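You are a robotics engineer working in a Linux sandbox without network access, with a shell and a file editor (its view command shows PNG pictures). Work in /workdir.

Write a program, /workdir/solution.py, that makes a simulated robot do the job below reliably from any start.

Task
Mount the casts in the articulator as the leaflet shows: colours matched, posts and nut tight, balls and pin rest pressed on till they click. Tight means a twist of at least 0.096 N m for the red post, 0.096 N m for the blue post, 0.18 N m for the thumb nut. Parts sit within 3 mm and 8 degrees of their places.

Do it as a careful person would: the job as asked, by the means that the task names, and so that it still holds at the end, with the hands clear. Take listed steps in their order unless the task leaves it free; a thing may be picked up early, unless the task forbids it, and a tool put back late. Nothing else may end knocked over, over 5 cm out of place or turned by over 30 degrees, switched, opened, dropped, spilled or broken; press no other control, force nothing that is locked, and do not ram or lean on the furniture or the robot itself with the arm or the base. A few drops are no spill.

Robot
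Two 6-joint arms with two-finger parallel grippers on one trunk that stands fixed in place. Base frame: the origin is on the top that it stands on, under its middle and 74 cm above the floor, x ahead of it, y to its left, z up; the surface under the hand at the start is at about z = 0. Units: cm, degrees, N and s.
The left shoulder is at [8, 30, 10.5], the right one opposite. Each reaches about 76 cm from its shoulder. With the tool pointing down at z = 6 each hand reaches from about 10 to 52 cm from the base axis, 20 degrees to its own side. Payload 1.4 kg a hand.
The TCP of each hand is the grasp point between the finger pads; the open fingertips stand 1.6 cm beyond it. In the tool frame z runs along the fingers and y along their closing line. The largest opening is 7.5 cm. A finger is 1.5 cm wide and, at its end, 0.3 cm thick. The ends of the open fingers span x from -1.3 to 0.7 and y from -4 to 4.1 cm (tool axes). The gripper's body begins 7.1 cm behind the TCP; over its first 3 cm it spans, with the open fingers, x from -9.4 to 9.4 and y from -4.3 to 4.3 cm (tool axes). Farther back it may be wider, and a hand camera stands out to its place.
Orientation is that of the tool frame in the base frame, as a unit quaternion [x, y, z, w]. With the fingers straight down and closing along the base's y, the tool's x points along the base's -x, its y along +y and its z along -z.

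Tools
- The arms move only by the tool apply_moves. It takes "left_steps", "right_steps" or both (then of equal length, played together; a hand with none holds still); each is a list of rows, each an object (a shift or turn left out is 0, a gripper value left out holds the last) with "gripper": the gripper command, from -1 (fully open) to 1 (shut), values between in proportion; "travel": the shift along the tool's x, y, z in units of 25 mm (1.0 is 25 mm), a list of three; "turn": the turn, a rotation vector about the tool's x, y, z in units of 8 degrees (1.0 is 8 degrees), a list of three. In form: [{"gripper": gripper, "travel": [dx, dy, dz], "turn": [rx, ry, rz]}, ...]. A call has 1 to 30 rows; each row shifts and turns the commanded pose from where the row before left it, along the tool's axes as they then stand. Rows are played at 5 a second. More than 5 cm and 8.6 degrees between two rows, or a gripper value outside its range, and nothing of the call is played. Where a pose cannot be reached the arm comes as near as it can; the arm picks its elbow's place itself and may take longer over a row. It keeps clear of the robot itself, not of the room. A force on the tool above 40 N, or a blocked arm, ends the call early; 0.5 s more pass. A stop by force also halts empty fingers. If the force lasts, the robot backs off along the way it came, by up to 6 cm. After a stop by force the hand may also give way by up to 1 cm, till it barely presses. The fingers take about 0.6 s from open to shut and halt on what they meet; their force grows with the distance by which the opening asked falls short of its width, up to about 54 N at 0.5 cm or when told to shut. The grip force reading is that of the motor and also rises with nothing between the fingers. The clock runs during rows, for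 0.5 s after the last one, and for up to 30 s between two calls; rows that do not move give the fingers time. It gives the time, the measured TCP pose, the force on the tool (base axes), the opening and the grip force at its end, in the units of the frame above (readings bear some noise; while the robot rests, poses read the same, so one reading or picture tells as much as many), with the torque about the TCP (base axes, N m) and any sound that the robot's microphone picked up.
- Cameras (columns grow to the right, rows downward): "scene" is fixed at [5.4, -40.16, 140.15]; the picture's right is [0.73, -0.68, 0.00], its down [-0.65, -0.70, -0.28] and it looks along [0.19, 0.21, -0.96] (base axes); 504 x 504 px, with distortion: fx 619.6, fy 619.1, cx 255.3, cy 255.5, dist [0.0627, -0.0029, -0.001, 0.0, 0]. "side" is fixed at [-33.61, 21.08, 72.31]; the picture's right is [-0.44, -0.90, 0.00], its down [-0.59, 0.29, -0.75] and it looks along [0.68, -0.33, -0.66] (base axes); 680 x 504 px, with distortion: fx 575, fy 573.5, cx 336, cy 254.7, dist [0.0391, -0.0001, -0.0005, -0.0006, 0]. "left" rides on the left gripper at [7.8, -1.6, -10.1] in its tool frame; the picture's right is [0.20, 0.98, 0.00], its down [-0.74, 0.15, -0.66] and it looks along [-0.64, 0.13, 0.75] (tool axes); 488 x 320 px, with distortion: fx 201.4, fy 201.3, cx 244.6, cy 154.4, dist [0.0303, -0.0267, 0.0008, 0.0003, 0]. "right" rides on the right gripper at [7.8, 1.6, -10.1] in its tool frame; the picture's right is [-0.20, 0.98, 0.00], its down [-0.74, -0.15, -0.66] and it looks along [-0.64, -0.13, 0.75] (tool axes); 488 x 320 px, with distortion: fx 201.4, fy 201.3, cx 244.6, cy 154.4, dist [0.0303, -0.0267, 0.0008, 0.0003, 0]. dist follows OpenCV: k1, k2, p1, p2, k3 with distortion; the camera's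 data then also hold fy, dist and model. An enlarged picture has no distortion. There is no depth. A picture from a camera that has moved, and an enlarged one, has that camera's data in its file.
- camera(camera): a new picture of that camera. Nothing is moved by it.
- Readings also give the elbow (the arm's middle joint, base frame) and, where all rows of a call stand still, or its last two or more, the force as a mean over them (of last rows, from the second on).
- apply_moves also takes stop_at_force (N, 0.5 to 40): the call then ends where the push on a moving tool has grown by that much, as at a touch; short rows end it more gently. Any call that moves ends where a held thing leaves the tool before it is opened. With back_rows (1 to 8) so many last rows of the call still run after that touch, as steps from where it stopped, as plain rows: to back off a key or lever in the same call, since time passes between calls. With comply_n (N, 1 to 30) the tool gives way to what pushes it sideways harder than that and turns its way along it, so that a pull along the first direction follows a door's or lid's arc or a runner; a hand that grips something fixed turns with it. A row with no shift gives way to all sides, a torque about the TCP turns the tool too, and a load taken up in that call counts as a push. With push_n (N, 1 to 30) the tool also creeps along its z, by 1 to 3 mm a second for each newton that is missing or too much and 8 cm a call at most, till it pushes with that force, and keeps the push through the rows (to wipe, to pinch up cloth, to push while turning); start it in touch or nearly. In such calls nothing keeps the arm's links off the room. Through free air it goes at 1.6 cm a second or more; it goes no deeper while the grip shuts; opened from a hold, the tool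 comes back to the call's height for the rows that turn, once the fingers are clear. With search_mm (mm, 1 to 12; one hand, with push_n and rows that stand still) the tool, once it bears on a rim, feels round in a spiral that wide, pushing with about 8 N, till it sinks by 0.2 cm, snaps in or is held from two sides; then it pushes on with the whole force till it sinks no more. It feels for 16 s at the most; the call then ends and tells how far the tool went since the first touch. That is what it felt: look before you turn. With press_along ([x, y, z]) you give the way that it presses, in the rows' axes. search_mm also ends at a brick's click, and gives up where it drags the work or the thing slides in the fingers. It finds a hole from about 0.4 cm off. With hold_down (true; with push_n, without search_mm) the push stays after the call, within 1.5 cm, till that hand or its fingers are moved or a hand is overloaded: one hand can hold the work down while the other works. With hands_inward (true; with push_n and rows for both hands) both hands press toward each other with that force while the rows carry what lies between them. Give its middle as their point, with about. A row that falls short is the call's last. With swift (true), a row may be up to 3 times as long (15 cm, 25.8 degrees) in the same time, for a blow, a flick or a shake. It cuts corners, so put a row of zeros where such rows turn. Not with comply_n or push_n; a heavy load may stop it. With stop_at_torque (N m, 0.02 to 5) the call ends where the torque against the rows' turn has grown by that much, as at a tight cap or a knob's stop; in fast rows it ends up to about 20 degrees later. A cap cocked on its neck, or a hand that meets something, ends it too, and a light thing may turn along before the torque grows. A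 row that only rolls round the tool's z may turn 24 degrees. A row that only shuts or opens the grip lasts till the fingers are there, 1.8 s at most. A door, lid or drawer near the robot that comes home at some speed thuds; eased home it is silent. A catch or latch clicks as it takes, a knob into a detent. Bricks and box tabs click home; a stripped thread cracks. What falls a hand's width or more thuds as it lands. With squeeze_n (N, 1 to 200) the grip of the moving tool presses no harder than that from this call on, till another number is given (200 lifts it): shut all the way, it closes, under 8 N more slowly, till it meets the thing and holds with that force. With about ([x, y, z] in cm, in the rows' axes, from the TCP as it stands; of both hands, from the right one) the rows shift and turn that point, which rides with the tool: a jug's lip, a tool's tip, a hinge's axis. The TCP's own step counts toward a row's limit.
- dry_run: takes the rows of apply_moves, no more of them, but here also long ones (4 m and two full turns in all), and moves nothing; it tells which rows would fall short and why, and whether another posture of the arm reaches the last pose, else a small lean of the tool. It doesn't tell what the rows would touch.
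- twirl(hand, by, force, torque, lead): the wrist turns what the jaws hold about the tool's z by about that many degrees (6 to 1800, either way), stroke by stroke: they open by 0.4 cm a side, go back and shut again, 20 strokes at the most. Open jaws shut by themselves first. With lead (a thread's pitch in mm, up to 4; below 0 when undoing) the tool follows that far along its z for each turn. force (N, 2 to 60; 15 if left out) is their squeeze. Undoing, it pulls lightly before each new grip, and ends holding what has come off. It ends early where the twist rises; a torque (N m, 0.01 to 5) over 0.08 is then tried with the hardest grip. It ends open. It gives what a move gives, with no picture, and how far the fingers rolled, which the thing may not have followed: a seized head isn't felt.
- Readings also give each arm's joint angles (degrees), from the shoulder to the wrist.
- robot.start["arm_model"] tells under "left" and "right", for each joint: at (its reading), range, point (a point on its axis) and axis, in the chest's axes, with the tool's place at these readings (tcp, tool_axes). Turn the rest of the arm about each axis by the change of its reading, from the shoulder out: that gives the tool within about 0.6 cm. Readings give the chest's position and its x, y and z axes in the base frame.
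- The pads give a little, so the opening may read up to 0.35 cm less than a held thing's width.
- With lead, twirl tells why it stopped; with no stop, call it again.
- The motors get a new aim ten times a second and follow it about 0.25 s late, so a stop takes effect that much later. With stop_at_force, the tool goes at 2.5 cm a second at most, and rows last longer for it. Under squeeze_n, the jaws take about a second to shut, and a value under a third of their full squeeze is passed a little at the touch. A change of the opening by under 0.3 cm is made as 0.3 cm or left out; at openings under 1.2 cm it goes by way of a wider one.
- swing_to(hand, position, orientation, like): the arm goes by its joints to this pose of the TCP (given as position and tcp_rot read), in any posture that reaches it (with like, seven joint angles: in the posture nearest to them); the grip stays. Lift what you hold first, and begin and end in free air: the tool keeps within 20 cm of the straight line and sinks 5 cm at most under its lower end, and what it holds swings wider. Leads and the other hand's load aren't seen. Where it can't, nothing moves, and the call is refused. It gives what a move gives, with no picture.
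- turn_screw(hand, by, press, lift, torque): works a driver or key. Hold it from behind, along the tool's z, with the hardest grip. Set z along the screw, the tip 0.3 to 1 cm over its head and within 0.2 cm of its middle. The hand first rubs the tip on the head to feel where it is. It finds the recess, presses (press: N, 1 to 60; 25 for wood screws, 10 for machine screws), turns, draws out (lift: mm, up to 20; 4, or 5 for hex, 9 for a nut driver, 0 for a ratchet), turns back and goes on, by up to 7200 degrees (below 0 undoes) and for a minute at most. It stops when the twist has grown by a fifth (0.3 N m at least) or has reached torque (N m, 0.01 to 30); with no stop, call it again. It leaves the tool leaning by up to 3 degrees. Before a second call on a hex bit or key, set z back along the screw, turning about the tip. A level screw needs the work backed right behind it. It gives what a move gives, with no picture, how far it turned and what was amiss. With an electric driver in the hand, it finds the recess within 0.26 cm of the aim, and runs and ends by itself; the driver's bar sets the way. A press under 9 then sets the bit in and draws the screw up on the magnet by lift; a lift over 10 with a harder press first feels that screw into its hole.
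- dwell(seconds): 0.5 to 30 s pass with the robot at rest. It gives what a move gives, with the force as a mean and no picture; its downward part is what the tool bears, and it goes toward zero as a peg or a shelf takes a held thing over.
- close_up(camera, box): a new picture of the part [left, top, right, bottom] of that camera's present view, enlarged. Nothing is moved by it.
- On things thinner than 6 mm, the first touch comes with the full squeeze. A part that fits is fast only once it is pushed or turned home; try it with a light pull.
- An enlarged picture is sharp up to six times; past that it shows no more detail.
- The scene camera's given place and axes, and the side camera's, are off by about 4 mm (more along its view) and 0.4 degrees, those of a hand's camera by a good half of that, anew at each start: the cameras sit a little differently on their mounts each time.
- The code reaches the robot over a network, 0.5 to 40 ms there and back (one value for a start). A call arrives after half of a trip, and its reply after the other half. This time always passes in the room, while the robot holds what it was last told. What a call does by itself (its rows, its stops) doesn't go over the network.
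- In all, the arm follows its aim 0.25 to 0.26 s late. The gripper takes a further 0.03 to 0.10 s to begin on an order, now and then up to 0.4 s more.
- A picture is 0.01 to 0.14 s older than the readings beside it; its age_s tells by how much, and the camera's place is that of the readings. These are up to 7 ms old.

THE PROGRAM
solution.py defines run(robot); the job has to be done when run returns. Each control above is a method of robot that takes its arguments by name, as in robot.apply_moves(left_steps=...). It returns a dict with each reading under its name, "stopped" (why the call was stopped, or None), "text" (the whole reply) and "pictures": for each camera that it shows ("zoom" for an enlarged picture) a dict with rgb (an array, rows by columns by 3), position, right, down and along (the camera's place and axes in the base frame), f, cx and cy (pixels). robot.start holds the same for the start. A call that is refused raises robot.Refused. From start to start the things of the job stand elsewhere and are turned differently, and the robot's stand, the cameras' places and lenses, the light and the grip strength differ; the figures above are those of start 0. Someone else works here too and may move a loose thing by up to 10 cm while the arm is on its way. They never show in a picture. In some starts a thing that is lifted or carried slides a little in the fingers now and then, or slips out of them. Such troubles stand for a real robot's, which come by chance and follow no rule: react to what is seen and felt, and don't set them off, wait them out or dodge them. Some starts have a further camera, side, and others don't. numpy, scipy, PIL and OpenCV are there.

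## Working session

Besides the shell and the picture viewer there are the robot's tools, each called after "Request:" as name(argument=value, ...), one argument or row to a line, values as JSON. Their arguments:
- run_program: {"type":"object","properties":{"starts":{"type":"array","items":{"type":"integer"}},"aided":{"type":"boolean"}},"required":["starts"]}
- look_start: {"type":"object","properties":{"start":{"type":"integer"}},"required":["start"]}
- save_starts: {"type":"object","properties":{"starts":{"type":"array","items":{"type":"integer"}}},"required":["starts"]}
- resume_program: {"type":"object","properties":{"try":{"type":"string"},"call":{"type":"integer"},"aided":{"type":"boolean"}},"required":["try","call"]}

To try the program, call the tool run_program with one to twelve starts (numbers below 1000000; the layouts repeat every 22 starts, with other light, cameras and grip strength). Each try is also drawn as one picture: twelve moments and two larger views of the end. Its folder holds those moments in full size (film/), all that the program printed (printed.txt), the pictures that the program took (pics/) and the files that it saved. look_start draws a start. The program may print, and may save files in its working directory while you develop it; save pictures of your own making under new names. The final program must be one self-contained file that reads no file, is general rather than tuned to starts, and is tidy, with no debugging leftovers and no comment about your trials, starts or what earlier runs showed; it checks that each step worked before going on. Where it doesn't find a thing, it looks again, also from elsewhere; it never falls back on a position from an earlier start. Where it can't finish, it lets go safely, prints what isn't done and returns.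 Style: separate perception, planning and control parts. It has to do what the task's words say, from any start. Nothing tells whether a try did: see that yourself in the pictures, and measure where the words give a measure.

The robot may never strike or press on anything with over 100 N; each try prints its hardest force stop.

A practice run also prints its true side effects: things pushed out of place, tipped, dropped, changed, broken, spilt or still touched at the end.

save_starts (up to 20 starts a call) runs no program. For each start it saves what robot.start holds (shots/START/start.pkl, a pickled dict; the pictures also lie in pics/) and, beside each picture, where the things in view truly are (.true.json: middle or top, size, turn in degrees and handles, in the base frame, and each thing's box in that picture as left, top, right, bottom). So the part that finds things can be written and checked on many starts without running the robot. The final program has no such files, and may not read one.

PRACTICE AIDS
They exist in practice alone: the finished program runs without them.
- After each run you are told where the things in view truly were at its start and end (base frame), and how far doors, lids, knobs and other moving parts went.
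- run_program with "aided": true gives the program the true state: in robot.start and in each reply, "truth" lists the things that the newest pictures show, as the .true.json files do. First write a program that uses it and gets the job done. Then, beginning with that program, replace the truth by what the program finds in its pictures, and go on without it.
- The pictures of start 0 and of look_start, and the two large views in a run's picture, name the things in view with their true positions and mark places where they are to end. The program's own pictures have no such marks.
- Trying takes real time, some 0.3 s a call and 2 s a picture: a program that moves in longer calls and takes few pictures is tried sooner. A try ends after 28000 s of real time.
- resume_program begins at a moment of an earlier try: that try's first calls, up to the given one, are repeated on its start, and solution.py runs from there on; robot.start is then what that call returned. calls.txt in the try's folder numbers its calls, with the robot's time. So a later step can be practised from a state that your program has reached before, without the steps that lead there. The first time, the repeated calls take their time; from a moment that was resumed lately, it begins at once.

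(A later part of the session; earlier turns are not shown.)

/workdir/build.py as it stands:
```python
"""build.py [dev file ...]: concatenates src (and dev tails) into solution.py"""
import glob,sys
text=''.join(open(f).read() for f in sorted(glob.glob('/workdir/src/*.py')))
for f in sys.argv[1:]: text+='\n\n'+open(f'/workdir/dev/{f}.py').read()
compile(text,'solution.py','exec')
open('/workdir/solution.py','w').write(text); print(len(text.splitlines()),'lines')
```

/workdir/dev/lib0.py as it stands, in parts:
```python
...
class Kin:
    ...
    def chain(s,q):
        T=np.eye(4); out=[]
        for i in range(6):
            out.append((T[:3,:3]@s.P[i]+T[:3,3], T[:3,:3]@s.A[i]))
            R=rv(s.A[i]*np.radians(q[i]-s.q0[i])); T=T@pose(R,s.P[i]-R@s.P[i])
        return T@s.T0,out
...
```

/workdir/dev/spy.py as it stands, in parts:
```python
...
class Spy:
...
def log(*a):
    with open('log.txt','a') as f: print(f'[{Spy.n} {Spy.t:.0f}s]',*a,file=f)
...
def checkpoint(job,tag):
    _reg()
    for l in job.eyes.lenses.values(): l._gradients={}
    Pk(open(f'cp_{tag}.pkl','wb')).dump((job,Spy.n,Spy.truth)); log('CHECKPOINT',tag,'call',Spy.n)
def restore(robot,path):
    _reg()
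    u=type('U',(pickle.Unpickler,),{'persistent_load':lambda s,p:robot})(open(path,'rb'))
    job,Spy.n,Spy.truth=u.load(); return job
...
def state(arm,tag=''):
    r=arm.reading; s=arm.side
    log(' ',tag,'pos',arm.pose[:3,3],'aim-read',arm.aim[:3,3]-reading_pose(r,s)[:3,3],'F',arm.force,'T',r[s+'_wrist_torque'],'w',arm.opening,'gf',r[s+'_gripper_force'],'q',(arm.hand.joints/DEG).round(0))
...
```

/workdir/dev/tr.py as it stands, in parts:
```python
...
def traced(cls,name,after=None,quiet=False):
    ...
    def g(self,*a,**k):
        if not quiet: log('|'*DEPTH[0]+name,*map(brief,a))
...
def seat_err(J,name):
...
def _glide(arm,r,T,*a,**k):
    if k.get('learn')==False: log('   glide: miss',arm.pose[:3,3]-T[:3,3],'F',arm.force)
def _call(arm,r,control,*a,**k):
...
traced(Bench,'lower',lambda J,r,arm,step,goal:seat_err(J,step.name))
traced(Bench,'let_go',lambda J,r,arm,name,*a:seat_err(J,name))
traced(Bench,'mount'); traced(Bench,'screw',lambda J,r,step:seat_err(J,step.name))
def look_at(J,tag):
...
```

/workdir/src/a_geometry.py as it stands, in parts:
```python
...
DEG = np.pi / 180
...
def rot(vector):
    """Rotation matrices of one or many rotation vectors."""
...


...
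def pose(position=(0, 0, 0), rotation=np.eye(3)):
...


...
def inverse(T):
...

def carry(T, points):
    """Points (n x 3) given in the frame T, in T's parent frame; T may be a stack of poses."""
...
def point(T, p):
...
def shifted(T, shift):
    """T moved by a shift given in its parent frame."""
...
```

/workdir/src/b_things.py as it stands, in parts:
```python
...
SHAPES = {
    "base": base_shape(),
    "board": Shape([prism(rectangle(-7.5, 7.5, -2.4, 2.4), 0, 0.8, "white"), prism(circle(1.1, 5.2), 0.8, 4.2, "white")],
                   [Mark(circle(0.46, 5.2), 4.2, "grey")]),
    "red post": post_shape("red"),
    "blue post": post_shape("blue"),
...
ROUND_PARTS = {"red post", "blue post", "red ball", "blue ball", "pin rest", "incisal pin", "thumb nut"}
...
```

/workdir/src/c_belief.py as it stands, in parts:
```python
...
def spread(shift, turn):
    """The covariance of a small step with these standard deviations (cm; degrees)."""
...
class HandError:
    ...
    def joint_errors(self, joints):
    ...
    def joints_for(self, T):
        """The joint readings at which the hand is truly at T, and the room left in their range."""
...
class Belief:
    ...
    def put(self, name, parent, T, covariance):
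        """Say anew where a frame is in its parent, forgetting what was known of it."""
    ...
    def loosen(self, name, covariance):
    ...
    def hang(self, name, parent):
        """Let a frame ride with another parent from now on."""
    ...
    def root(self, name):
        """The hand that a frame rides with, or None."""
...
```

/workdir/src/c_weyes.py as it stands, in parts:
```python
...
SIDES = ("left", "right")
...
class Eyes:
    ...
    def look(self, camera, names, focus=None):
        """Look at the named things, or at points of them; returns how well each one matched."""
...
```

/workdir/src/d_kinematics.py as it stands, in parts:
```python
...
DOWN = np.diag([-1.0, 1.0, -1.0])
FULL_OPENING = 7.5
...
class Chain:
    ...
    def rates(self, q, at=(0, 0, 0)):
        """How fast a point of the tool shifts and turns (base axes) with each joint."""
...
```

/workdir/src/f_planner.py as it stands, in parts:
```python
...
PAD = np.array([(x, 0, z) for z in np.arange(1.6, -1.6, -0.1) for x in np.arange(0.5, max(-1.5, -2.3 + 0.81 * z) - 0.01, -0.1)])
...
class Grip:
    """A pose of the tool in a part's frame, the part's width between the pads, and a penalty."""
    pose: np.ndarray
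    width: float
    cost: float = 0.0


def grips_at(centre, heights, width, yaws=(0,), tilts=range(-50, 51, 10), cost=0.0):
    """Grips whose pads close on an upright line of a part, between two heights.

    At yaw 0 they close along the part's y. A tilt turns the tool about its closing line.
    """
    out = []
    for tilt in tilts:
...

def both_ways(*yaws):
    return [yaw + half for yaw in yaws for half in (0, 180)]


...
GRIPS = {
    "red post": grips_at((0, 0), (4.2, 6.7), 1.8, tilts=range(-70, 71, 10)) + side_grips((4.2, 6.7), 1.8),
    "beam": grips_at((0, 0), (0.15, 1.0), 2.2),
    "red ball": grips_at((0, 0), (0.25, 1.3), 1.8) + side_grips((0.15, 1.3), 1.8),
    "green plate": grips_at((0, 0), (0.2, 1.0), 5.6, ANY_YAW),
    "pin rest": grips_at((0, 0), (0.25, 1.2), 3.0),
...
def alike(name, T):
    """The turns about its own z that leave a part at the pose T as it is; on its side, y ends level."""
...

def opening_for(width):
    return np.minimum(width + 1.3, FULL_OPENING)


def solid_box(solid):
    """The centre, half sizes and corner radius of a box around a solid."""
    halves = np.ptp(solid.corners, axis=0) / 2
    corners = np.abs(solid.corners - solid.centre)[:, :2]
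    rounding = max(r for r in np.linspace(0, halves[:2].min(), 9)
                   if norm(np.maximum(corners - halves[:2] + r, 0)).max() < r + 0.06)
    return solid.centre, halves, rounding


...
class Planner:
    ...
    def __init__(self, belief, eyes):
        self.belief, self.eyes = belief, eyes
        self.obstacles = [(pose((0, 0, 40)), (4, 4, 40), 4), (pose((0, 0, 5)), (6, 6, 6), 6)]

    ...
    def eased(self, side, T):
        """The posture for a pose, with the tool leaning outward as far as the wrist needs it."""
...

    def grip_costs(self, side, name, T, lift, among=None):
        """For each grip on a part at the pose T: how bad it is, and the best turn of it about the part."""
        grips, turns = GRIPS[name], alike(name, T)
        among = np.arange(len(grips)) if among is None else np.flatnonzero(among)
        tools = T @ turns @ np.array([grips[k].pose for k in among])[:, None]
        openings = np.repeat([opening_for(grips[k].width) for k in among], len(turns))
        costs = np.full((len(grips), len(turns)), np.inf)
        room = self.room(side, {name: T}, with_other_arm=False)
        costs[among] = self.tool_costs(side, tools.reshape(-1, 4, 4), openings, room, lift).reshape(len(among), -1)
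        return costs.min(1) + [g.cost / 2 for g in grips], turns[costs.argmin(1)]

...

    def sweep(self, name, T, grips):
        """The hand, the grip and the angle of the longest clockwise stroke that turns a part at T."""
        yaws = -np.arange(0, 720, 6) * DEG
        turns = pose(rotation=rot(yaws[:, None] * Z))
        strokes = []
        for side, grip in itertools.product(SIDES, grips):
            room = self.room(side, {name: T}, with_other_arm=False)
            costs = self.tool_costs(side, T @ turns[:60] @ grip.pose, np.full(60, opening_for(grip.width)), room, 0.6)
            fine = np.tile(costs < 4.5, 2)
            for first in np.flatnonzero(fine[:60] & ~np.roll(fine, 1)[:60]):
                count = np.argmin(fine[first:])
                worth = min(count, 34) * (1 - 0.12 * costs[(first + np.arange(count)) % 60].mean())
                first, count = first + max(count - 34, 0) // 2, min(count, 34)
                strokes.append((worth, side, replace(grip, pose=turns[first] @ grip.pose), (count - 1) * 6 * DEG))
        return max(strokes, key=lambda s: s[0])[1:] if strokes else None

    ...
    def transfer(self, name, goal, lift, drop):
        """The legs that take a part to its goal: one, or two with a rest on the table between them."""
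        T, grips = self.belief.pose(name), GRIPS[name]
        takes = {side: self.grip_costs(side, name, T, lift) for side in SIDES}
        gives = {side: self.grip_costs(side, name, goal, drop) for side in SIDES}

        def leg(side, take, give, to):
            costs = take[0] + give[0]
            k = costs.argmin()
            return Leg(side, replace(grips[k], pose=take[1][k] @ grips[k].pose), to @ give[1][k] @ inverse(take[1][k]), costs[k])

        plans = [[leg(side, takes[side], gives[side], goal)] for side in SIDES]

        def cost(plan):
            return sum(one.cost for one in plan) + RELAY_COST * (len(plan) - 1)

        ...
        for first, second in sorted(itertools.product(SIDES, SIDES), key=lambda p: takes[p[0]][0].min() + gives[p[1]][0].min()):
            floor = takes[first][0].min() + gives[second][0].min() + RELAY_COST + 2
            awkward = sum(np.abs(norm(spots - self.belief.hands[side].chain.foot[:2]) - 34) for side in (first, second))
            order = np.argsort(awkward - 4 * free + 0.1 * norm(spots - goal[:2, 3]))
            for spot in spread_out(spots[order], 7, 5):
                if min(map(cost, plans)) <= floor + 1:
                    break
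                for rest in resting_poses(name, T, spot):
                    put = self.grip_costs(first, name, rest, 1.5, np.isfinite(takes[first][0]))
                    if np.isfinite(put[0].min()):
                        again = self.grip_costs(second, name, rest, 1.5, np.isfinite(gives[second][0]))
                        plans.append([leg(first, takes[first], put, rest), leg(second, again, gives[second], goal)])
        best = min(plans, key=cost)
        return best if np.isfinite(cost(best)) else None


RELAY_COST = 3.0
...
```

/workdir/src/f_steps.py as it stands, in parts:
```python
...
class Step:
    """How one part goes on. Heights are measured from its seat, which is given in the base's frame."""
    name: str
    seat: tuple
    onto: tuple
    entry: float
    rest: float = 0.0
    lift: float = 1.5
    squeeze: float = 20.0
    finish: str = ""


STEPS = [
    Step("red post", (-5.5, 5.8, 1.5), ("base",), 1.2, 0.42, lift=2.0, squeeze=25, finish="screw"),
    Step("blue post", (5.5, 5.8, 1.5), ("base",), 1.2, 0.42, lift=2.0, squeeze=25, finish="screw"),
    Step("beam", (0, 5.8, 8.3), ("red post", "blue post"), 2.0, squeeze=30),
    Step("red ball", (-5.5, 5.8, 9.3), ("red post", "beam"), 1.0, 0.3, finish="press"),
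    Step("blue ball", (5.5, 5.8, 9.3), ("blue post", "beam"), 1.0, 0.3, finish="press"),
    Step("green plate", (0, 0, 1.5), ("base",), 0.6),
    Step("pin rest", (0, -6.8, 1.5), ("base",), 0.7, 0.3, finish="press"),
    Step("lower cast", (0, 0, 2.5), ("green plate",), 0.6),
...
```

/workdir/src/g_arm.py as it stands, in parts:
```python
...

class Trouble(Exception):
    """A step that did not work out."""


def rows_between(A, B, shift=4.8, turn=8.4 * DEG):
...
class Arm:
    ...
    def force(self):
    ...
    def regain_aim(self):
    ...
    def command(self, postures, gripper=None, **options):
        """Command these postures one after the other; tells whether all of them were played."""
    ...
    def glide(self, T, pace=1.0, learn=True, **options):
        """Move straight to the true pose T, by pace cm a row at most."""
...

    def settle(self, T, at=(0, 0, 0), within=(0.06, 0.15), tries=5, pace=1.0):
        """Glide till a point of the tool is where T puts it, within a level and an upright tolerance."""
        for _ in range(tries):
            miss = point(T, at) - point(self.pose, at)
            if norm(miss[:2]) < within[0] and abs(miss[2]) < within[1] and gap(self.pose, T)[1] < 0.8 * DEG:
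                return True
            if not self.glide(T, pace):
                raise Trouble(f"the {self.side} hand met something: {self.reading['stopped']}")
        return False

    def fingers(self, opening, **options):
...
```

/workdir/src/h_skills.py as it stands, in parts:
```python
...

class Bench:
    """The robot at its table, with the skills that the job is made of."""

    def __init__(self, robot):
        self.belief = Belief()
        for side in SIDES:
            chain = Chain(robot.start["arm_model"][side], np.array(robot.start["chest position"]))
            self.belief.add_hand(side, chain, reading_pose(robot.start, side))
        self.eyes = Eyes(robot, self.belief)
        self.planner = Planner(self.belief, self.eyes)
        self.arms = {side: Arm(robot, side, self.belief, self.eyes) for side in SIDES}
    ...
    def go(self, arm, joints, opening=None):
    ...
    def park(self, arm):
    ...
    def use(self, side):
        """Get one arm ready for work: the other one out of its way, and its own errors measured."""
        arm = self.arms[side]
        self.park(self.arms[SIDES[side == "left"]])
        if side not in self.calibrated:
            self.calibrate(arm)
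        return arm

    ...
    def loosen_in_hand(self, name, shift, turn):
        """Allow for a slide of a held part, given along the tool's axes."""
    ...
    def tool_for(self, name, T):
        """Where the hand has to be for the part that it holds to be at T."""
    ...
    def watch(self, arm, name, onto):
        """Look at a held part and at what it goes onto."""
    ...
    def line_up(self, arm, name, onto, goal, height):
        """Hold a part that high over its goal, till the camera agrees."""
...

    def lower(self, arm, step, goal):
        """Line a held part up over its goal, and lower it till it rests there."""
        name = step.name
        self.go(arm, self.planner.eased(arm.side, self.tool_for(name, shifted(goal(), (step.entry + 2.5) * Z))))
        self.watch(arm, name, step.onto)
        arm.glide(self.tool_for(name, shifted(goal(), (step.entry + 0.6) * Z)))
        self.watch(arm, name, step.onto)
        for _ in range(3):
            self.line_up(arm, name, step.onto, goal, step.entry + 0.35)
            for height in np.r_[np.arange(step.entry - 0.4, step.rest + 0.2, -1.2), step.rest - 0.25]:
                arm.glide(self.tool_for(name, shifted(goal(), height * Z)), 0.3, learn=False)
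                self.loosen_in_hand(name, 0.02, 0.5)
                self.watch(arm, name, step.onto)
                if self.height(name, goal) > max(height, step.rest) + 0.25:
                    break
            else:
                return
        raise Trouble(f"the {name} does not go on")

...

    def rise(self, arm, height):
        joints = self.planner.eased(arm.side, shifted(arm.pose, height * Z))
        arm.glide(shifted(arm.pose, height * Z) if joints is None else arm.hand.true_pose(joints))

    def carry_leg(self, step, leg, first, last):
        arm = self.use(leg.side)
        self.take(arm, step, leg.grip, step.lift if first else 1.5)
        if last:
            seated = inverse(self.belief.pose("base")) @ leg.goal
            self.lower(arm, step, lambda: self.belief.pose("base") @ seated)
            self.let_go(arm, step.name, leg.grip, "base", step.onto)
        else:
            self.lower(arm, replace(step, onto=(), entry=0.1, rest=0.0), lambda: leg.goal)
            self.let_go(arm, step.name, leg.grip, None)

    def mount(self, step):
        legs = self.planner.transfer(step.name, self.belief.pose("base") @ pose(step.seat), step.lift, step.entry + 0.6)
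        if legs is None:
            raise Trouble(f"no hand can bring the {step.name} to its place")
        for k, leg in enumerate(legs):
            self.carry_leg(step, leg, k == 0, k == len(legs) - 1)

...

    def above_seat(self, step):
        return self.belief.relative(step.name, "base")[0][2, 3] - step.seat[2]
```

Request:
resume_program(
  try="017_start16",
  call=209,
  aided=true,
)

```text
start 16: the program ran to its end; ended at 392 s after 36 calls; force stops 0; side effects: none; picture: runs/019_start16/film.png
truly, at the start (base frame, cm): articulator base middle [19.6, -3.1, 1.4], turned 102.0 degrees; cross beam middle [31.6, 15.5, 0.5], turned -85.0 degrees; green mounting plate middle [21.0, -18.6, 0.8], turned 132.0 degrees; lower cast middle [20.6, -29.6, 1.9], turned -117.0 degrees; wax bite middle [29.7, -41.5, 0.5], turned 132.0 degrees; upper cast middle [40.8, -10.6, 2.2], turned -45.0 degrees; orange mounting plate middle [41.9, -21.2, 1.5], turned 17.0 degrees; upper arm middle [44.2, 20.0, 0.8], turned -110.0 degrees; incisal pin middle [23.9, 11.1, 7.0], turned -99.0 degrees; red post middle [25.6, 21.3, 5.2], turned -99.0 degrees; red hinge ball middle [33.8, -31.8, 0.9], turned 81.0 degrees; blue post middle [24.8, 16.1, 5.2], turned -99.0 degrees; blue hinge ball middle [39.2, 6.5, 0.9], turned -116.0 degrees; pin rest middle [36.3, 42.5, 0.6], turned -133.0 degrees; thumb nut middle [40.2, -44.1, 0.8], turned -70.0 degrees; parts board middle [24.8, 16.1, 2.1], turned -99.0 degrees
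truly, at the end (base frame, cm): articulator base middle [19.6, -3.1, 1.4], turned 102.0 degrees; cross beam middle [13.2, -4.4, 8.8], turned -78.0 degrees; green mounting plate middle [21.0, -18.6, 0.8], turned 132.0 degrees; lower cast middle [20.6, -29.6, 1.9], turned -117.0 degrees; wax bite middle [29.7, -41.5, 0.5], turned 132.0 degrees; upper cast middle [40.8, -10.6, 2.2], turned -45.0 degrees; orange mounting plate middle [41.9, -21.2, 1.5], turned 17.0 degrees; upper arm middle [44.2, 20.0, 0.8], turned -110.0 degrees; incisal pin middle [24.0, 10.8, 7.0], turned -99.0 degrees; red post middle [14.4, -9.8, 5.9], turned -40.0 degrees; red hinge ball middle [14.4, -9.8, 10.7], turned -77.0 degrees; blue post middle [12.1, 1.0, 5.9], turned 170.0 degrees; blue hinge ball middle [39.2, 6.5, 0.9], turned -116.0 degrees; pin rest middle [36.3, 42.5, 0.6], turned -133.0 degrees; thumb nut middle [40.2, -44.1, 0.8], turned -70.0 degrees; parts board middle [24.8, 16.1, 2.1], turned -99.0 degrees
```

```bash
cd /workdir && sed -n '/lower right/,$p' runs/019_start16/log.txt | cut -c1-170; python3 dev/view.py 019_start16 224-250 4
```

```text
[222 375s] |lower right red ball .
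[224 379s]     look r beam m0.79 l7 d0.22 | red post m0.53 l7 d0.22 | red ball m0.93 l8 d0.04
[226 381s]     look r beam m0.69 l15 d0.06 | red post m0.72 l6 d0.02 | red ball m0.89 l7 d0.03
[226 381s] ||line_up right red ball [red post beam] . 1.35
[230 383s]     look r beam m0.72 l9 d0.04 | red post m0.63 l8 d0.03 | red ball m0.86 l7 d0.02
[231 383s]     look s base m0.66 l147 d0.69 | beam m0.86 l34 d0.67 | red post m0.37 l2 d0.70 | red ball m0.72 l11 d0.73
[231 383s]    lined [ 0.05  0.01  1.4   0.08 -0.06 -0.09] q [ 32. -39. 143.  49.  34. -59.]
[231 383s]    = red ball: true xy [0.15 0.11] z [10.7, 13.3] yaw -177 tilt 1 | belief [0.05 0.05 1.4 ] yaw 3.1 tilt 0.1
[232 385s]    glide: miss [0.09 0.08 0.51] F [ 0.7 -0.9  3.1]
[233 385s]     look r beam m0.78 l9 d0.02 | red post m0.65 l8 d0.02 | red ball m0.83 l6 d0.01
[233 385s] ||line_up right red ball [red post beam] . 1.35
[235 386s]     look r beam m0.74 l9 d0.03 | red post m0.58 l9 d0.03 | red ball m0.88 l7 d0.01
[236 386s]     look s base m0.70 l148 d0.14 | beam m0.86 l33 d0.15 | red post m0.49 l2 d0.15 | red ball m0.84 l9 d0.15
[239 388s]     look r beam m0.75 l9 d0.01 | red post m0.62 l8 d0.01 | red ball m0.84 l7 d0.00
[240 388s]     look s base m0.70 l148 d0.06 | beam m0.85 l33 d0.06 | red post m0.39 l2 d0.06 | red ball m0.85 l9 d0.06
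[240 388s]    lined [-0.01  0.02  1.41 -0.01  0.08  0.04] q [ 31. -39. 143.  49.  34. -59.]
[240 388s]    = red ball: true xy [0.05 0.13] z [10.7, 13.3] yaw -177 tilt 0 | belief [-0.01  0.04  1.41] yaw 3.3 tilt 0.1
[241 389s]    glide: miss [-0.02  0.09  0.36] F [ 2.  -4.4  7.8]
[242 389s]     look r beam m0.82 l9 d0.08 | red post m0.71 l8 d0.07 | red ball m0.75 l6 d0.01
[242 389s]    = red ball: true xy [0.13 0.01] z [10.0, 12.7] yaw -178 tilt 2 | belief [ 0.1  -0.01  0.77] yaw 3.1 tilt 0.2
[242 389s] |let_go right red ball grip(tilt -60) base [red post beam]
[243 391s]    fingers 3.13 0.1 {}
[245 392s]     look r beam m0.80 l10 d0.07 | red post m0.02 l2 d0.06 | red ball m0.21 l13 d0.16
[245 392s]    = red ball: true xy [0.03 0.03] z [9.5, 12.0] yaw -179 tilt 0 | belief [ 0.1 -0.   0.8] yaw 3.1 tilt 0.3
[245 392s] CHECKPOINT m3 call 245
```

View /workdir/pics/m1.png

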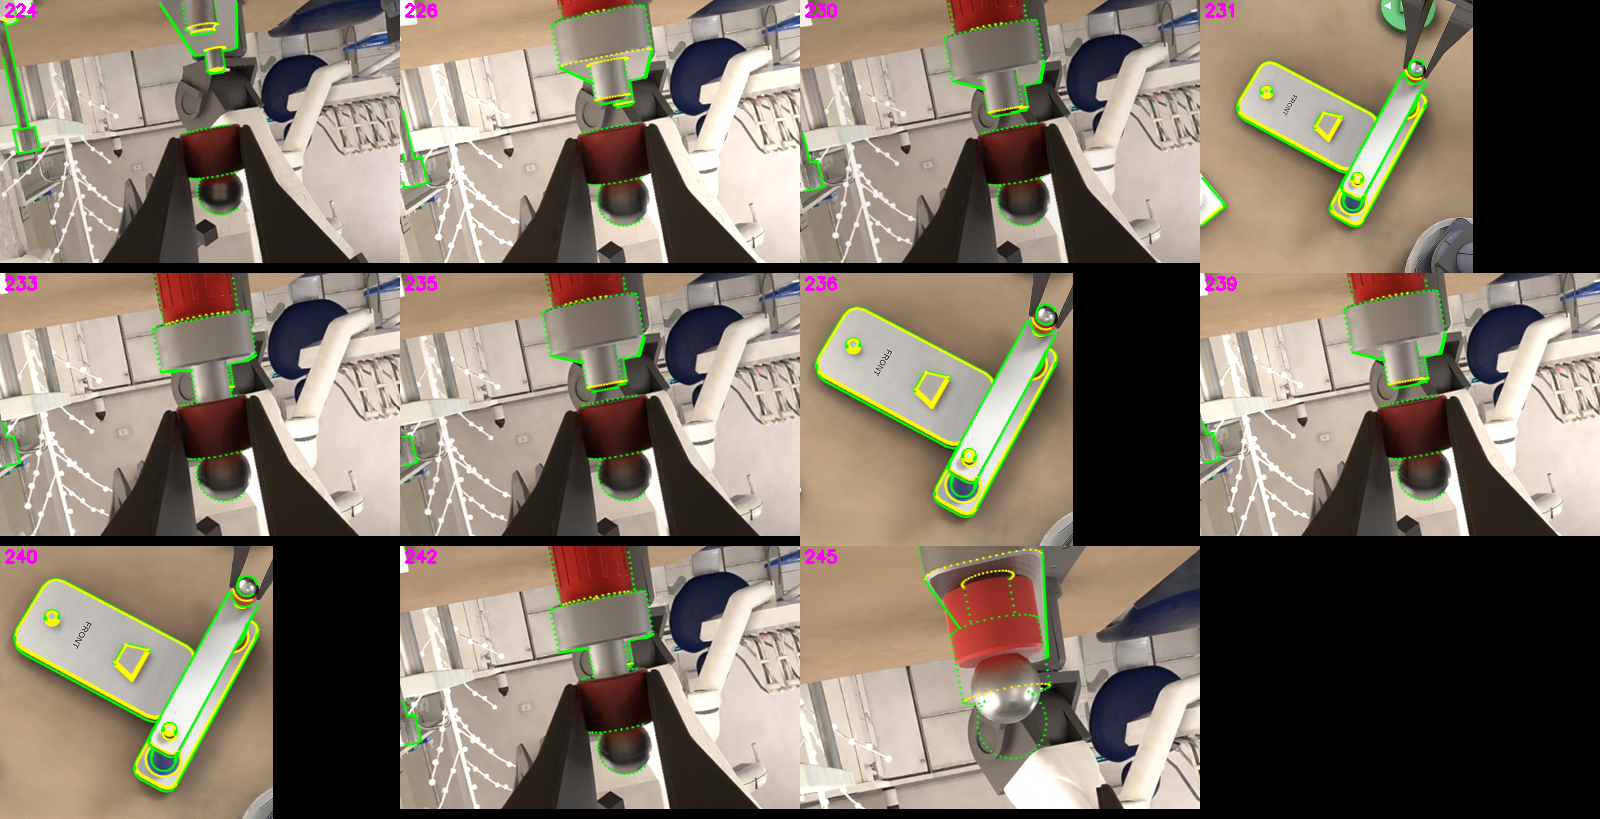

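```bash
cd /workdir
cat > dev/x2.py <<'E'
def run(robot):
    robot=Spy(robot); J=restore(robot,'/workdir/runs/019_start16/cp_m3.pkl'); b=J.belief; name='red ball'; s=STEPS[3]
    b.put(name,'base',pose(np.add(s.seat,(0,0,.2))),spread(.05,(1,1,0))); arm=J.arms['right']
    J.eyes.look('right',[name,'beam']); seat_err(J,name)
    top=lambda:point(b.pose(name),(0,0,2.58))
    R=rot(np.arctan2(*(top()-arm.chain.foot)[1::-1])*Z)@DOWN
    aim=lambda h:pose(top()+h*Z,R)@pose((.25,0,-1.6))
    J.go(arm,J.planner.eased('right',aim(2.5)),.6); J.eyes.look('right',[name,'beam']); state(arm)
    arm.settle(aim(.4)); J.eyes.look('right',[name,'beam']); arm.settle(aim(.3)); J.eyes.look('right',[name,'beam']); checkpoint(J,'over'); T=aim(0); a0=arm.hand.joints_for(T)[0]
    for h in np.arange(0,-2.3,-.2):
        q=arm.hand.joints_for(shifted(T,h*Z))[0]; arm.command([q+arm.droop]*3); r=arm.reading
        W=np.r_[arm.force,np.array(r['right_wrist_torque'])*100]
        log('h %.1f'%h,'tip',point(arm.pose,(-.25,0,1.6))-point(T,(-.25,0,1.6)),'F',arm.force,'lag',(q+arm.droop-arm.hand.joints)/DEG,'tau',arm.chain.rates(arm.hand.joints).T@W/100,Spy.truth[name]['foot_top_z'],r.get('sound'))
        if arm.force[2]>32: break
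    J.eyes.look('right',[name,'beam'])
    arm.glide(aim(2)); J.eyes.look('right',[name,'beam']); seat_err(J,name); checkpoint(J,'f3')
E
python3 build.py spy tr x2
```

```text
1843 lines
```

Request:
resume_program(
  try="019_start16",
  call=245,
  aided=true,
)

```text
start 16: the program ran to its end; ended at 415 s after 25 calls; force stops 0; side effects: none; picture: runs/020_start16/film.png
truly, at the start (base frame, cm): articulator base middle [19.6, -3.1, 1.4], turned 102.0 degrees; cross beam middle [31.6, 15.5, 0.5], turned -85.0 degrees; green mounting plate middle [21.0, -18.6, 0.8], turned 132.0 degrees; lower cast middle [20.6, -29.6, 1.9], turned -117.0 degrees; wax bite middle [29.7, -41.5, 0.5], turned 132.0 degrees; upper cast middle [40.8, -10.6, 2.2], turned -45.0 degrees; orange mounting plate middle [41.9, -21.2, 1.5], turned 17.0 degrees; upper arm middle [44.2, 20.0, 0.8], turned -110.0 degrees; incisal pin middle [23.9, 11.1, 7.0], turned -99.0 degrees; red post middle [25.6, 21.3, 5.2], turned -99.0 degrees; red hinge ball middle [33.8, -31.8, 0.9], turned 81.0 degrees; blue post middle [24.8, 16.1, 5.2], turned -99.0 degrees; blue hinge ball middle [39.2, 6.5, 0.9], turned -116.0 degrees; pin rest middle [36.3, 42.5, 0.6], turned -133.0 degrees; thumb nut middle [40.2, -44.1, 0.8], turned -70.0 degrees; parts board middle [24.8, 16.1, 2.1], turned -99.0 degrees
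truly, at the end (base frame, cm): articulator base middle [19.6, -3.1, 1.4], turned 102.0 degrees; cross beam middle [13.2, -4.4, 8.8], turned -78.0 degrees; green mounting plate middle [21.0, -18.6, 0.8], turned 132.0 degrees; lower cast middle [20.6, -29.6, 1.9], turned -117.0 degrees; wax bite middle [29.7, -41.5, 0.5], turned 132.0 degrees; upper cast middle [40.8, -10.6, 2.2], turned -45.0 degrees; orange mounting plate middle [41.9, -21.2, 1.5], turned 17.0 degrees; upper arm middle [44.2, 20.0, 0.8], turned -110.0 degrees; incisal pin middle [24.0, 10.8, 7.0], turned -99.0 degrees; red post middle [14.4, -9.8, 5.9], turned -40.0 degrees; red hinge ball middle [14.4, -9.8, 10.6], turned -78.0 degrees; blue post middle [12.1, 1.0, 5.9], turned 170.0 degrees; blue hinge ball middle [39.2, 6.5, 0.9], turned -116.0 degrees; pin rest middle [36.3, 42.5, 0.6], turned -133.0 degrees; thumb nut middle [40.2, -44.1, 0.8], turned -70.0 degrees; parts board middle [24.8, 16.1, 2.1], turned -99.0 degrees
```

```bash
cd /workdir && cut -c1-230 runs/020_start16/log.txt; python3 dev/view.py 020_start16 224-290 3
```

```text
[246 392s]     look r beam m0.60 l18 d0.02 | red ball m0.85 l17 d0.05 | base m0.00 l0 d0.03
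[246 392s]    = red ball: true xy [0.03 0.03] z [9.5, 12.0] yaw -179 tilt 0 | belief [ 0.01 -0.03  0.21] yaw -0.0 tilt 0.8
[248 395s]     look r beam m0.88 l42 d0.14 | red ball m0.77 l16 d0.18 | base m0.47 l67 d0.15
[248 395s]    pos [14.36 -9.97 16.33] aim-read [ 0.19 -0.1  -0.23] F [-1.5 -2.5 -2.2] T [0.09, 0.03, 0.01] w 0.68 gf 0.1 q [68. -1. 97. 84. 91. -1.]
[253 399s]     look r beam m0.86 l44 d0.06 | red ball m0.84 l13 d0.07 | base m0.49 l62 d0.07
[255 400s]     look r beam m0.86 l41 d0.04 | red ball m0.83 l11 d0.04 | base m0.49 l60 d0.06
[255 400s] CHECKPOINT over call 255
[256 401s] h 0.0 tip [-0.03 -0.06  0.15] F [-0.36 -1.41 -0.65] lag [-0.15 -0.25  1.03 -1.09  0.25 -0.58] tau [-0.04  0.11  0.5   0.35  0.09 -0.02] [9.5, 12.0] None
[257 402s] h -0.2 tip [-0.03 -0.05 -0.04] F [0.76 1.93 2.65] lag [-0.15 -0.19  1.02 -0.97  0.29 -0.57] tau [ 0.01 -0.45 -1.02 -0.37  0.02 -0.  ] [9.4, 12.0] None
[258 403s] h -0.4 tip [-0.03 -0.05 -0.07] F [0.97 1.85 4.  ] lag [-0.17 -0.2   1.4  -1.34  0.3  -0.59] tau [-0.04 -0.7  -1.29 -0.3   0.01 -0.01] [9.4, 12.0] None
[259 404s] h -0.6 tip [-0.05 -0.09 -0.1 ] F [1.35 3.38 7.27] lag [-0.16 -0.11  1.7  -1.73  0.3  -0.58] tau [ 0.   -1.32 -2.36 -0.56  0.03  0.  ] [9.4, 12.0] None
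[260 406s] h -0.8 tip [-0.05 -0.09 -0.1 ] F [0.93 2.55 6.61] lag [-0.07  0.44  1.71 -1.72  0.33 -0.49] tau [ 0.03 -1.16 -1.97 -0.32  0.01 -0.  ] [9.4, 12.0] None
[261 407s] h -1.0 tip [-0.05 -0.09 -0.13] F [1.13 2.48 8.41] lag [-0.1   0.45  2.08 -2.1   0.33 -0.51] tau [-0.07 -1.54 -2.37 -0.27  0.02  0.04] [9.4, 12.0] None
[262 408s] h -1.2 tip [-0.05 -0.1  -0.16] F [ 1.09  3.02 10.88] lag [-0.12  0.46  2.48 -2.5   0.34 -0.53] tau [ 0.04 -2.05 -3.05 -0.33 -0.   -0.  ] [9.4, 12.0] None
[263 409s] h -1.4 tip [-0.02 -0.09 -0.19] F [ 1.5   3.12 12.38] lag [-0.17  0.45  2.87 -2.86  0.18 -0.57] tau [-0.09 -2.36 -3.44 -0.34 -0.    0.03] [9.4, 12.0] None
[264 410s] h -1.6 tip [-0.01 -0.1  -0.21] F [ 0.92  2.43 12.37] lag [-0.15  0.89  2.93 -2.94  0.18 -0.39] tau [ 0.   -2.36 -3.24 -0.14 -0.03  0.01] [9.4, 12.0] None
[265 411s]     > apply_moves {'heard': 'snap'}
[265 411s] h -1.8 tip [-0.   -0.05 -0.32] F [ 0.4   2.31 12.57] lag [-0.08  1.41  2.74 -2.63  0.31 -0.47] tau [ 0.12 -2.4  -3.23 -0.07 -0.01  0.01] [9.3, 11.9] None
[266 412s] h -2.0 tip [ 0.   -0.04 -0.32] F [ 0.26  1.91 14.51] lag [-0.13  1.41  3.18 -3.07  0.31 -0.37] tau [ 0.12 -2.83 -3.58  0.07  0.03 -0.  ] [9.3, 11.9] None
[267 414s] h -2.2 tip [ 0.   -0.05 -0.33] F [ 0.79  2.64 16.71] lag [-0.16  1.44  3.58 -3.5   0.31 -0.39] tau [ 0.09 -3.29 -4.31 -0.12  0.04 -0.03] [9.3, 11.9] None
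[268 414s]     look r beam m0.81 l44 d0.06 | red ball m0.64 l10 d0.05 | base m0.57 l61 d0.06
[270 415s]     look r beam m0.88 l42 d0.05 | red ball m0.68 l15 d0.05 | base m0.47 l61 d0.08
[270 415s]    = red ball: true xy [0.03 0.03] z [9.3, 11.9] yaw -180 tilt 0 | belief [-0.06 -0.01  0.21] yaw -0.0 tilt 0.5
[270 415s] CHECKPOINT f3 call 270
```

View /workdir/pics/m1.png

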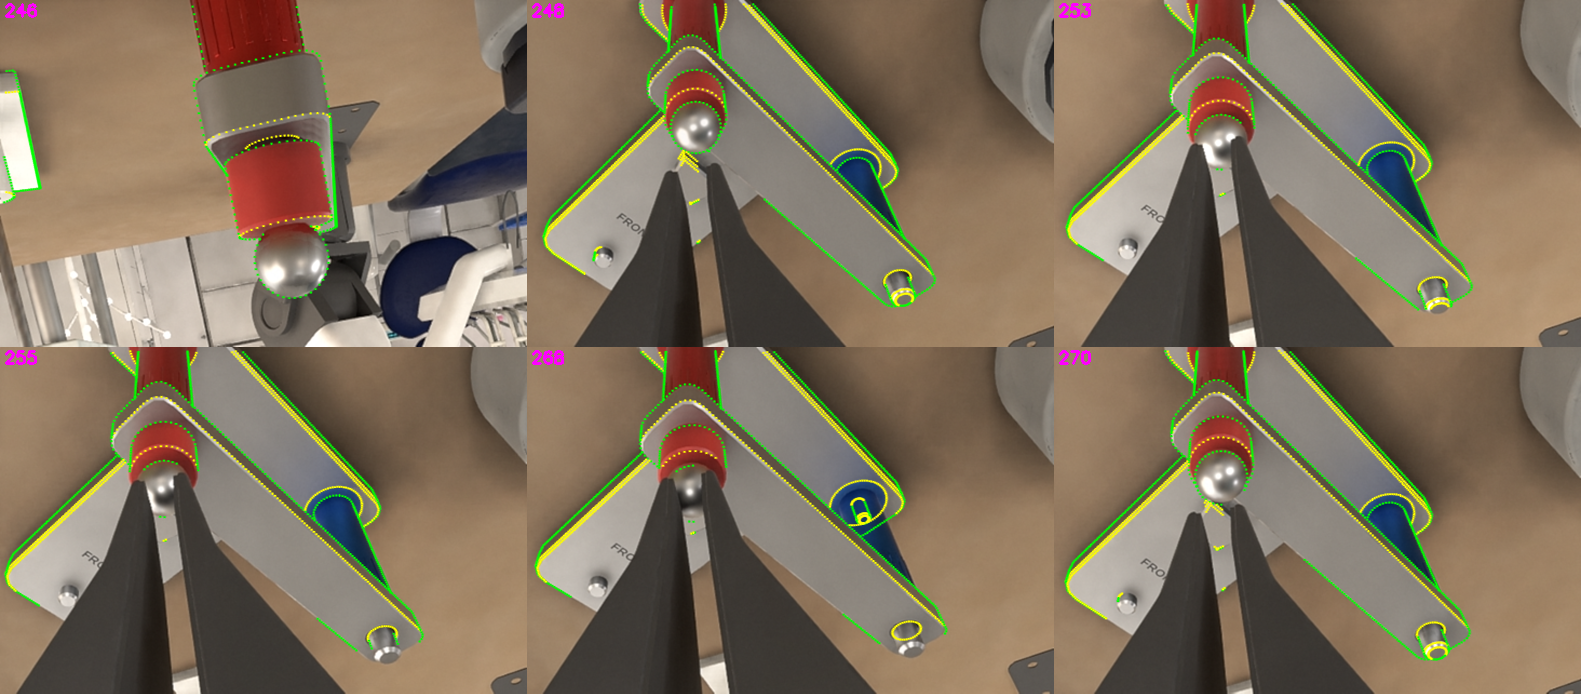

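```bash
cd /workdir
python3 - <<'E'
import re
s=open('src/f_planner.py').read()
s=s.replace('''    cost: float = 0.0


def grips_at''','''    cost: float = 0.0
    spare: float = 1.3

    @property
    def opening(self):
        return min(self.width + self.spare, FULL_OPENING)


def grips_at''')
a=s.index('def opening_for'); b=s.index('def solid_box'); s=s[:a]+s[b:]
s=s.replace('''    def grip_costs(self, side, name, T, lift, among=None):''','''    def grip_costs(self, side, name, grips, T, lift, among=None):''')
s=s.replace("grips, turns = GRIPS[name], alike(name, T)","turns = alike(name, T)").replace("opening_for(grips[k].width)","grips[k].opening").replace("opening_for(grip.width)","grip.opening")
s=s.replace("self.grip_costs(side, name, T, lift)","self.grip_costs(side, name, grips, T, lift)").replace("self.grip_costs(side, name, goal, drop)","self.grip_costs(side, name, grips, goal, drop)")
s=s.replace("self.grip_costs(first, name, rest,","self.grip_costs(first, name, grips, rest,").replace("self.grip_costs(second, name, rest,","self.grip_costs(second, name, grips, rest,")
s=s.replace('''def both_ways''','''def tip_presses(centre, radius):
    """Poses in which the nearly shut fingertips bear on a ball, or with radius 0 on a flat top."""
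    out = []
    for tilt in range(-20, 21, 5):
        lean = DOWN @ rot(tilt * DEG * Y)
        tip = (-0.25 - 0.75 * np.sign(tilt) * (radius == 0), 0, 1.6 + 0.9 * radius)
        out.append(Grip(pose(centre - lean @ tip, lean), 0.0, abs(tilt) / 10, 0.6))
    return out


def both_ways''')
s=s.replace('''    def sweep(self''','''    def approach(self, name, grips):
        """The hand and the grip that come best to just over a part, or None."""
        raised = [replace(g, pose=shifted(g.pose, 0.6 * Z)) for g in grips]
        ways = {side: self.grip_costs(side, name, raised, self.belief.pose(name), 0.5) for side in SIDES}
        side = min(SIDES, key=lambda s: ways[s][0].min() + self.change_cost(s))
        costs, turns = ways[side]
        k = costs.argmin()
        return (side, replace(grips[k], pose=turns[k] @ grips[k].pose)) if np.isfinite(costs[k]) else None

    def change_cost(self, side):
        return 0.0 if side == self.working else 0.5

    def sweep(self''')
s=s.replace('''        self.belief, self.eyes = belief, eyes
        self.obstacles''','''        self.belief, self.eyes, self.working = belief, eyes, None
        self.obstacles''')
s=s.replace("worth = min(count, 34) * (1 - 0.12 * costs[(first + np.arange(count)) % 60].mean())","worth = min(count, 34) * (1 - 0.12 * (costs[(first + np.arange(count)) % 60].mean() + self.change_cost(side)))")
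s=s.replace("return sum(one.cost for one in plan) + RELAY_COST * (len(plan) - 1)","return sum(one.cost for one in plan) + RELAY_COST * (len(plan) - 1) + self.change_cost(plan[0].side)")
open('src/f_planner.py','w').write(s)

s=open('src/g_arm.py').read()
s=s.replace('''* DEG


class Trouble''','''* DEG
STIFFNESS = np.array([80, 80, 80, 10, 10, 10]) * 100.0


class Trouble''')
s=s.replace('''    def settle(self''','''    def bear_down(self, T, at, force):
        """Aim at the true pose T, and so far beyond it that a point of the tool pushes down with that force."""
        joints = self.hand.joints_for(T)[0]
        give = -force * self.chain.rates(joints + self.hand.joint_errors(joints), at)[2] / STIFFNESS
        return self.command([joints + self.droop + give] * 2)

    def settle(self''')
open('src/g_arm.py','w').write(s)

s=open('src/h_skills.py').read()
s=s.replace("opening_for(grip.width)","grip.opening")
a=s.index('    def lower(self'); b=s.index('    def rise(self')
s=s[:a]+'''    def ease_in(self, arm, step, goal):
        """Lower a part that is lined up, under a light push; tells whether it went far enough."""
        name, stalls, lead = step.name, 0, np.zeros(3)
        height = self.height(name, goal)
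        while stalls < len(WIGGLES) and height > step.rest + 0.12:
            inside = height < step.entry - 0.3
            here = (self.belief.pose(name)[:3, 3] - goal()[:3, 3]) * (1, 1, 0)
            if inside:
                aside, stride = here / 2 + 0.5 * WIGGLES[stalls], 0.5 if stalls else 1.5
            else:
                lead = np.clip(lead - 0.5 * here * (stalls > 0), -0.15, 0.15)
                aside, stride = lead + WIGGLES[stalls], max(height - step.entry, 0) + 0.4
            target = max(height - stride, step.rest - 0.25)
            arm.glide(self.tool_for(name, shifted(goal(), aside + target * Z)), 0.3, learn=False)
            self.loosen_in_hand(name, 0.02, 0.5)
            self.watch(arm, name, step.onto)
            before, height = height, self.height(name, goal)
            stalls = stalls + 1 if height > before - 0.1 else 0
            if stalls > 1 and height < step.rest + step.falls:
                break
        return height < step.rest + step.falls

    def lower(self, arm, step, goal):
        """Line a held part up over its goal, and lower it till it rests there."""
        name = step.name
        self.go(arm, self.planner.eased(arm.side, self.tool_for(name, shifted(goal(), (step.entry + 2.5) * Z))))
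        self.watch(arm, name, step.onto)
        arm.glide(self.tool_for(name, shifted(goal(), (step.entry + 0.6) * Z)))
        self.watch(arm, name, step.onto)
        for _ in range(3):
            self.line_up(arm, name, step.onto, goal, step.entry + 0.3)
            if self.ease_in(arm, step, goal):
                return
        raise Trouble(f"the {name} does not go on")

    def let_go(self, arm, step, grip, goal, parent):
        name = step.name
        arm.fingers(grip.opening)
        fall = max(self.height(name, goal) - step.rest, 0)
        self.belief.hang(name, parent)
        self.belief.frames[name].pose = shifted(self.belief.frames[name].pose, -fall * Z)
        self.belief.loosen(name, spread((0.1, 0.1, 0.1 + fall / 2), (1.5, 1.5, 2.0 * (name not in ROUND_PARTS))))
        over = carry(self.belief.pose(name), SHAPES[name].corners)[:, 2].max() - carry(arm.pose, PAD)[:, 2].min()
        self.rise(arm, over + 1.0)
        return self.eyes.look(arm.side, [name, *step.onto], carry(self.belief.pose(name), SHAPES[name].corners))

'''+s[b:]
a=s.index('        if last:'); b=s.index('    def mount(self')
s=s[:a]+'''        parent = "base" if last else None
        place = inverse(self.belief.pose(parent)) @ leg.goal
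        step = step if last else replace(step, onto=(), entry=0.1, rest=0.0, falls=0.25)

        def goal():
            return self.belief.pose(parent) @ place

        self.lower(arm, step, goal)
        self.let_go(arm, step, leg.grip, goal, parent)

'''+s[b:]
s=s.replace('''    def above_seat(self''','''    def press(self, step):
        """Press a part down with the fingertips, harder and harder till it clicks."""
        name = step.name
        side, grip = self.planner.approach(name, PRESSES[name])
        arm = self.use(side)

        def aim(height):
            return shifted(self.belief.pose(name) @ grip.pose, height * Z)

        self.go(arm, self.planner.eased(side, aim(2.5)), grip.opening)
        self.eyes.look(side, [name, *step.onto], carry(self.belief.pose(name), SHAPES[name].corners))
        for height in (0.5, 0.3):
            arm.settle(aim(height), TIP, (0.1, 0.15), 3)
            self.eyes.look(side, [name, *step.onto], carry(self.belief.pose(name), SHAPES[name].corners))
        clicked = False
        for force in range(0, 37, 4):
            went = arm.bear_down(aim(-0.2), TIP, force)
            clicked = "heard" in arm.reading and bool(arm.reading["heard"])
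            if clicked or not went:
                break
        arm.regain_aim()
        self.rise(arm, 2.5)
        if not clicked:
            raise Trouble(f"the {name} did not click")
        self.belief.put(name, "base", pose(step.seat), spread(0.03, (0.5, 0.5, 0)))

    def above_seat(self''')
s=s.replace('''        self.park(self.arms[SIDES[side == "left"]])
''','''        self.park(self.arms[SIDES[side == "left"]])
        self.planner.working = side
''')
s=s.replace('''

class Bench''','''PRESSES = {"red ball": tip_presses(1.88 * Z, 0.7), "blue ball": tip_presses(1.88 * Z, 0.7), "pin rest": tip_presses(1.2 * Z, 0)}
TIP = (-0.25, 0, 1.6)
WIGGLES = 0.13 * np.array([(0, 0, 0), (0, 0, 0), (0, 0, 0), (1, 0, 0), (0, 1, 0), (-1, 0, 0), (0, -1, 0)])


class Bench''')
open('src/h_skills.py','w').write(s)

s=open('src/f_steps.py').read()
s=s.replace("    lift: float = 1.5\n","    falls: float = 0.25\n    lift: float = 1.5\n")
s=s.replace('1.0, 0.3, finish="press"','1.0, 0.2, 0.55, squeeze=35, finish="press"').replace('0.7, 0.3, finish','0.7, 0.2, finish')
open('src/f_steps.py','w').write(s)
s=open('dev/tr.py').read()
s=s.replace("lambda J,r,arm,name,*a:seat_err(J,name)","lambda J,r,arm,step,*a:seat_err(J,step.name)").replace("traced(Bench,'mount');","traced(Bench,'mount'); traced(Bench,'press',lambda J,r,step:seat_err(J,step.name)); traced(Arm,'bear_down',lambda arm,r,T,at,f:log('   bear',f,point(arm.pose,at)-point(T,at),arm.force),True);")
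s=s.replace("log('   glide: miss',arm.pose[:3,3]-T[:3,3],'F',arm.force)","log('   glide: miss',arm.pose[:3,3]-T[:3,3],'F',arm.force,*[(Spy.truth[n]['foot_top_z'][0],Spy.truth[n]['tilt']) for n in SHAPES if n in arm.belief.frames and arm.belief.root(n)==arm.side])")
s+='''
def steps(J,ks):
    for k in ks:
        s=STEPS[k]; J.mount(s); checkpoint(J,f'm{k}')
        if s.finish: getattr(J,s.finish)(s); checkpoint(J,f'f{k}')
        look_at(J,k)
'''
open('dev/tr.py','w').write(s)
E
cat > dev/x2.py <<'E'
def run(robot):
    robot=Spy(robot); J=restore(robot,'/workdir/runs/020_start16/cp_f3.pkl'); b=J.belief; J.planner.working='right'
    b.put('red ball','base',pose(STEPS[3].seat),spread(.03,(.5,.5,0)))
    steps(J,range(4,9))
E
cat > dev/lg.sh <<'E'
#!/bin/bash
# lg.sh run [from pattern] [to pattern]: log without looks
f=$(ls -d /workdir/runs/$1*|head -1)/log.txt
sed -n "/${2:-.}/,/${3:-NOTHING}/p" $f | grep -v "     look \|CHECKP" | cut -c1-175
E
chmod +x dev/lg.sh; python3 build.py spy tr x2
```

```text
1919 lines
```

Request:
resume_program(
  try="020_start16",
  call=270,
  aided=true,
)

```text
start 16: the program ran to its end; ended at 576 s after 188 calls; force stops 0; side effects: none; picture: runs/021_start16/film.png
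truly, at the start (base frame, cm): articulator base middle [19.6, -3.1, 1.4], turned 102.0 degrees; cross beam middle [31.6, 15.5, 0.5], turned -85.0 degrees; green mounting plate middle [21.0, -18.6, 0.8], turned 132.0 degrees; lower cast middle [20.6, -29.6, 1.9], turned -117.0 degrees; wax bite middle [29.7, -41.5, 0.5], turned 132.0 degrees; upper cast middle [40.8, -10.6, 2.2], turned -45.0 degrees; orange mounting plate middle [41.9, -21.2, 1.5], turned 17.0 degrees; upper arm middle [44.2, 20.0, 0.8], turned -110.0 degrees; incisal pin middle [23.9, 11.1, 7.0], turned -99.0 degrees; red post middle [25.6, 21.3, 5.2], turned -99.0 degrees; red hinge ball middle [33.8, -31.8, 0.9], turned 81.0 degrees; blue post middle [24.8, 16.1, 5.2], turned -99.0 degrees; blue hinge ball middle [39.2, 6.5, 0.9], turned -116.0 degrees; pin rest middle [36.3, 42.5, 0.6], turned -133.0 degrees; thumb nut middle [40.2, -44.1, 0.8], turned -70.0 degrees; parts board middle [24.8, 16.1, 2.1], turned -99.0 degrees
truly, at the end (base frame, cm): articulator base middle [19.6, -3.1, 1.4], turned 102.0 degrees; cross beam middle [13.2, -4.4, 8.8], turned -78.0 degrees; green mounting plate middle [19.0, -3.2, 2.3], turned 102.0 degrees; lower cast middle [19.0, -3.3, 4.4], turned 101.0 degrees; wax bite middle [18.6, -3.3, 6.3], turned 101.0 degrees; upper cast middle [40.8, -10.6, 2.2], turned -45.0 degrees; orange mounting plate middle [41.9, -21.2, 1.5], turned 17.0 degrees; upper arm middle [44.2, 20.0, 0.8], turned -110.0 degrees; incisal pin middle [24.0, 10.8, 7.0], turned -99.0 degrees; red post middle [14.4, -9.8, 5.9], turned -40.0 degrees; red hinge ball middle [14.4, -9.8, 10.6], turned -78.0 degrees; blue post middle [12.1, 1.0, 5.9], turned 170.0 degrees; blue hinge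 ball middle [12.1, 1.0, 10.6], turned -31.0 degrees; pin rest middle [25.6, -1.8, 2.1], turned 151.0 degrees; thumb nut middle [40.2, -44.1, 0.8], turned -70.0 degrees; parts board middle [24.8, 16.1, 2.1], turned -99.0 degrees
```

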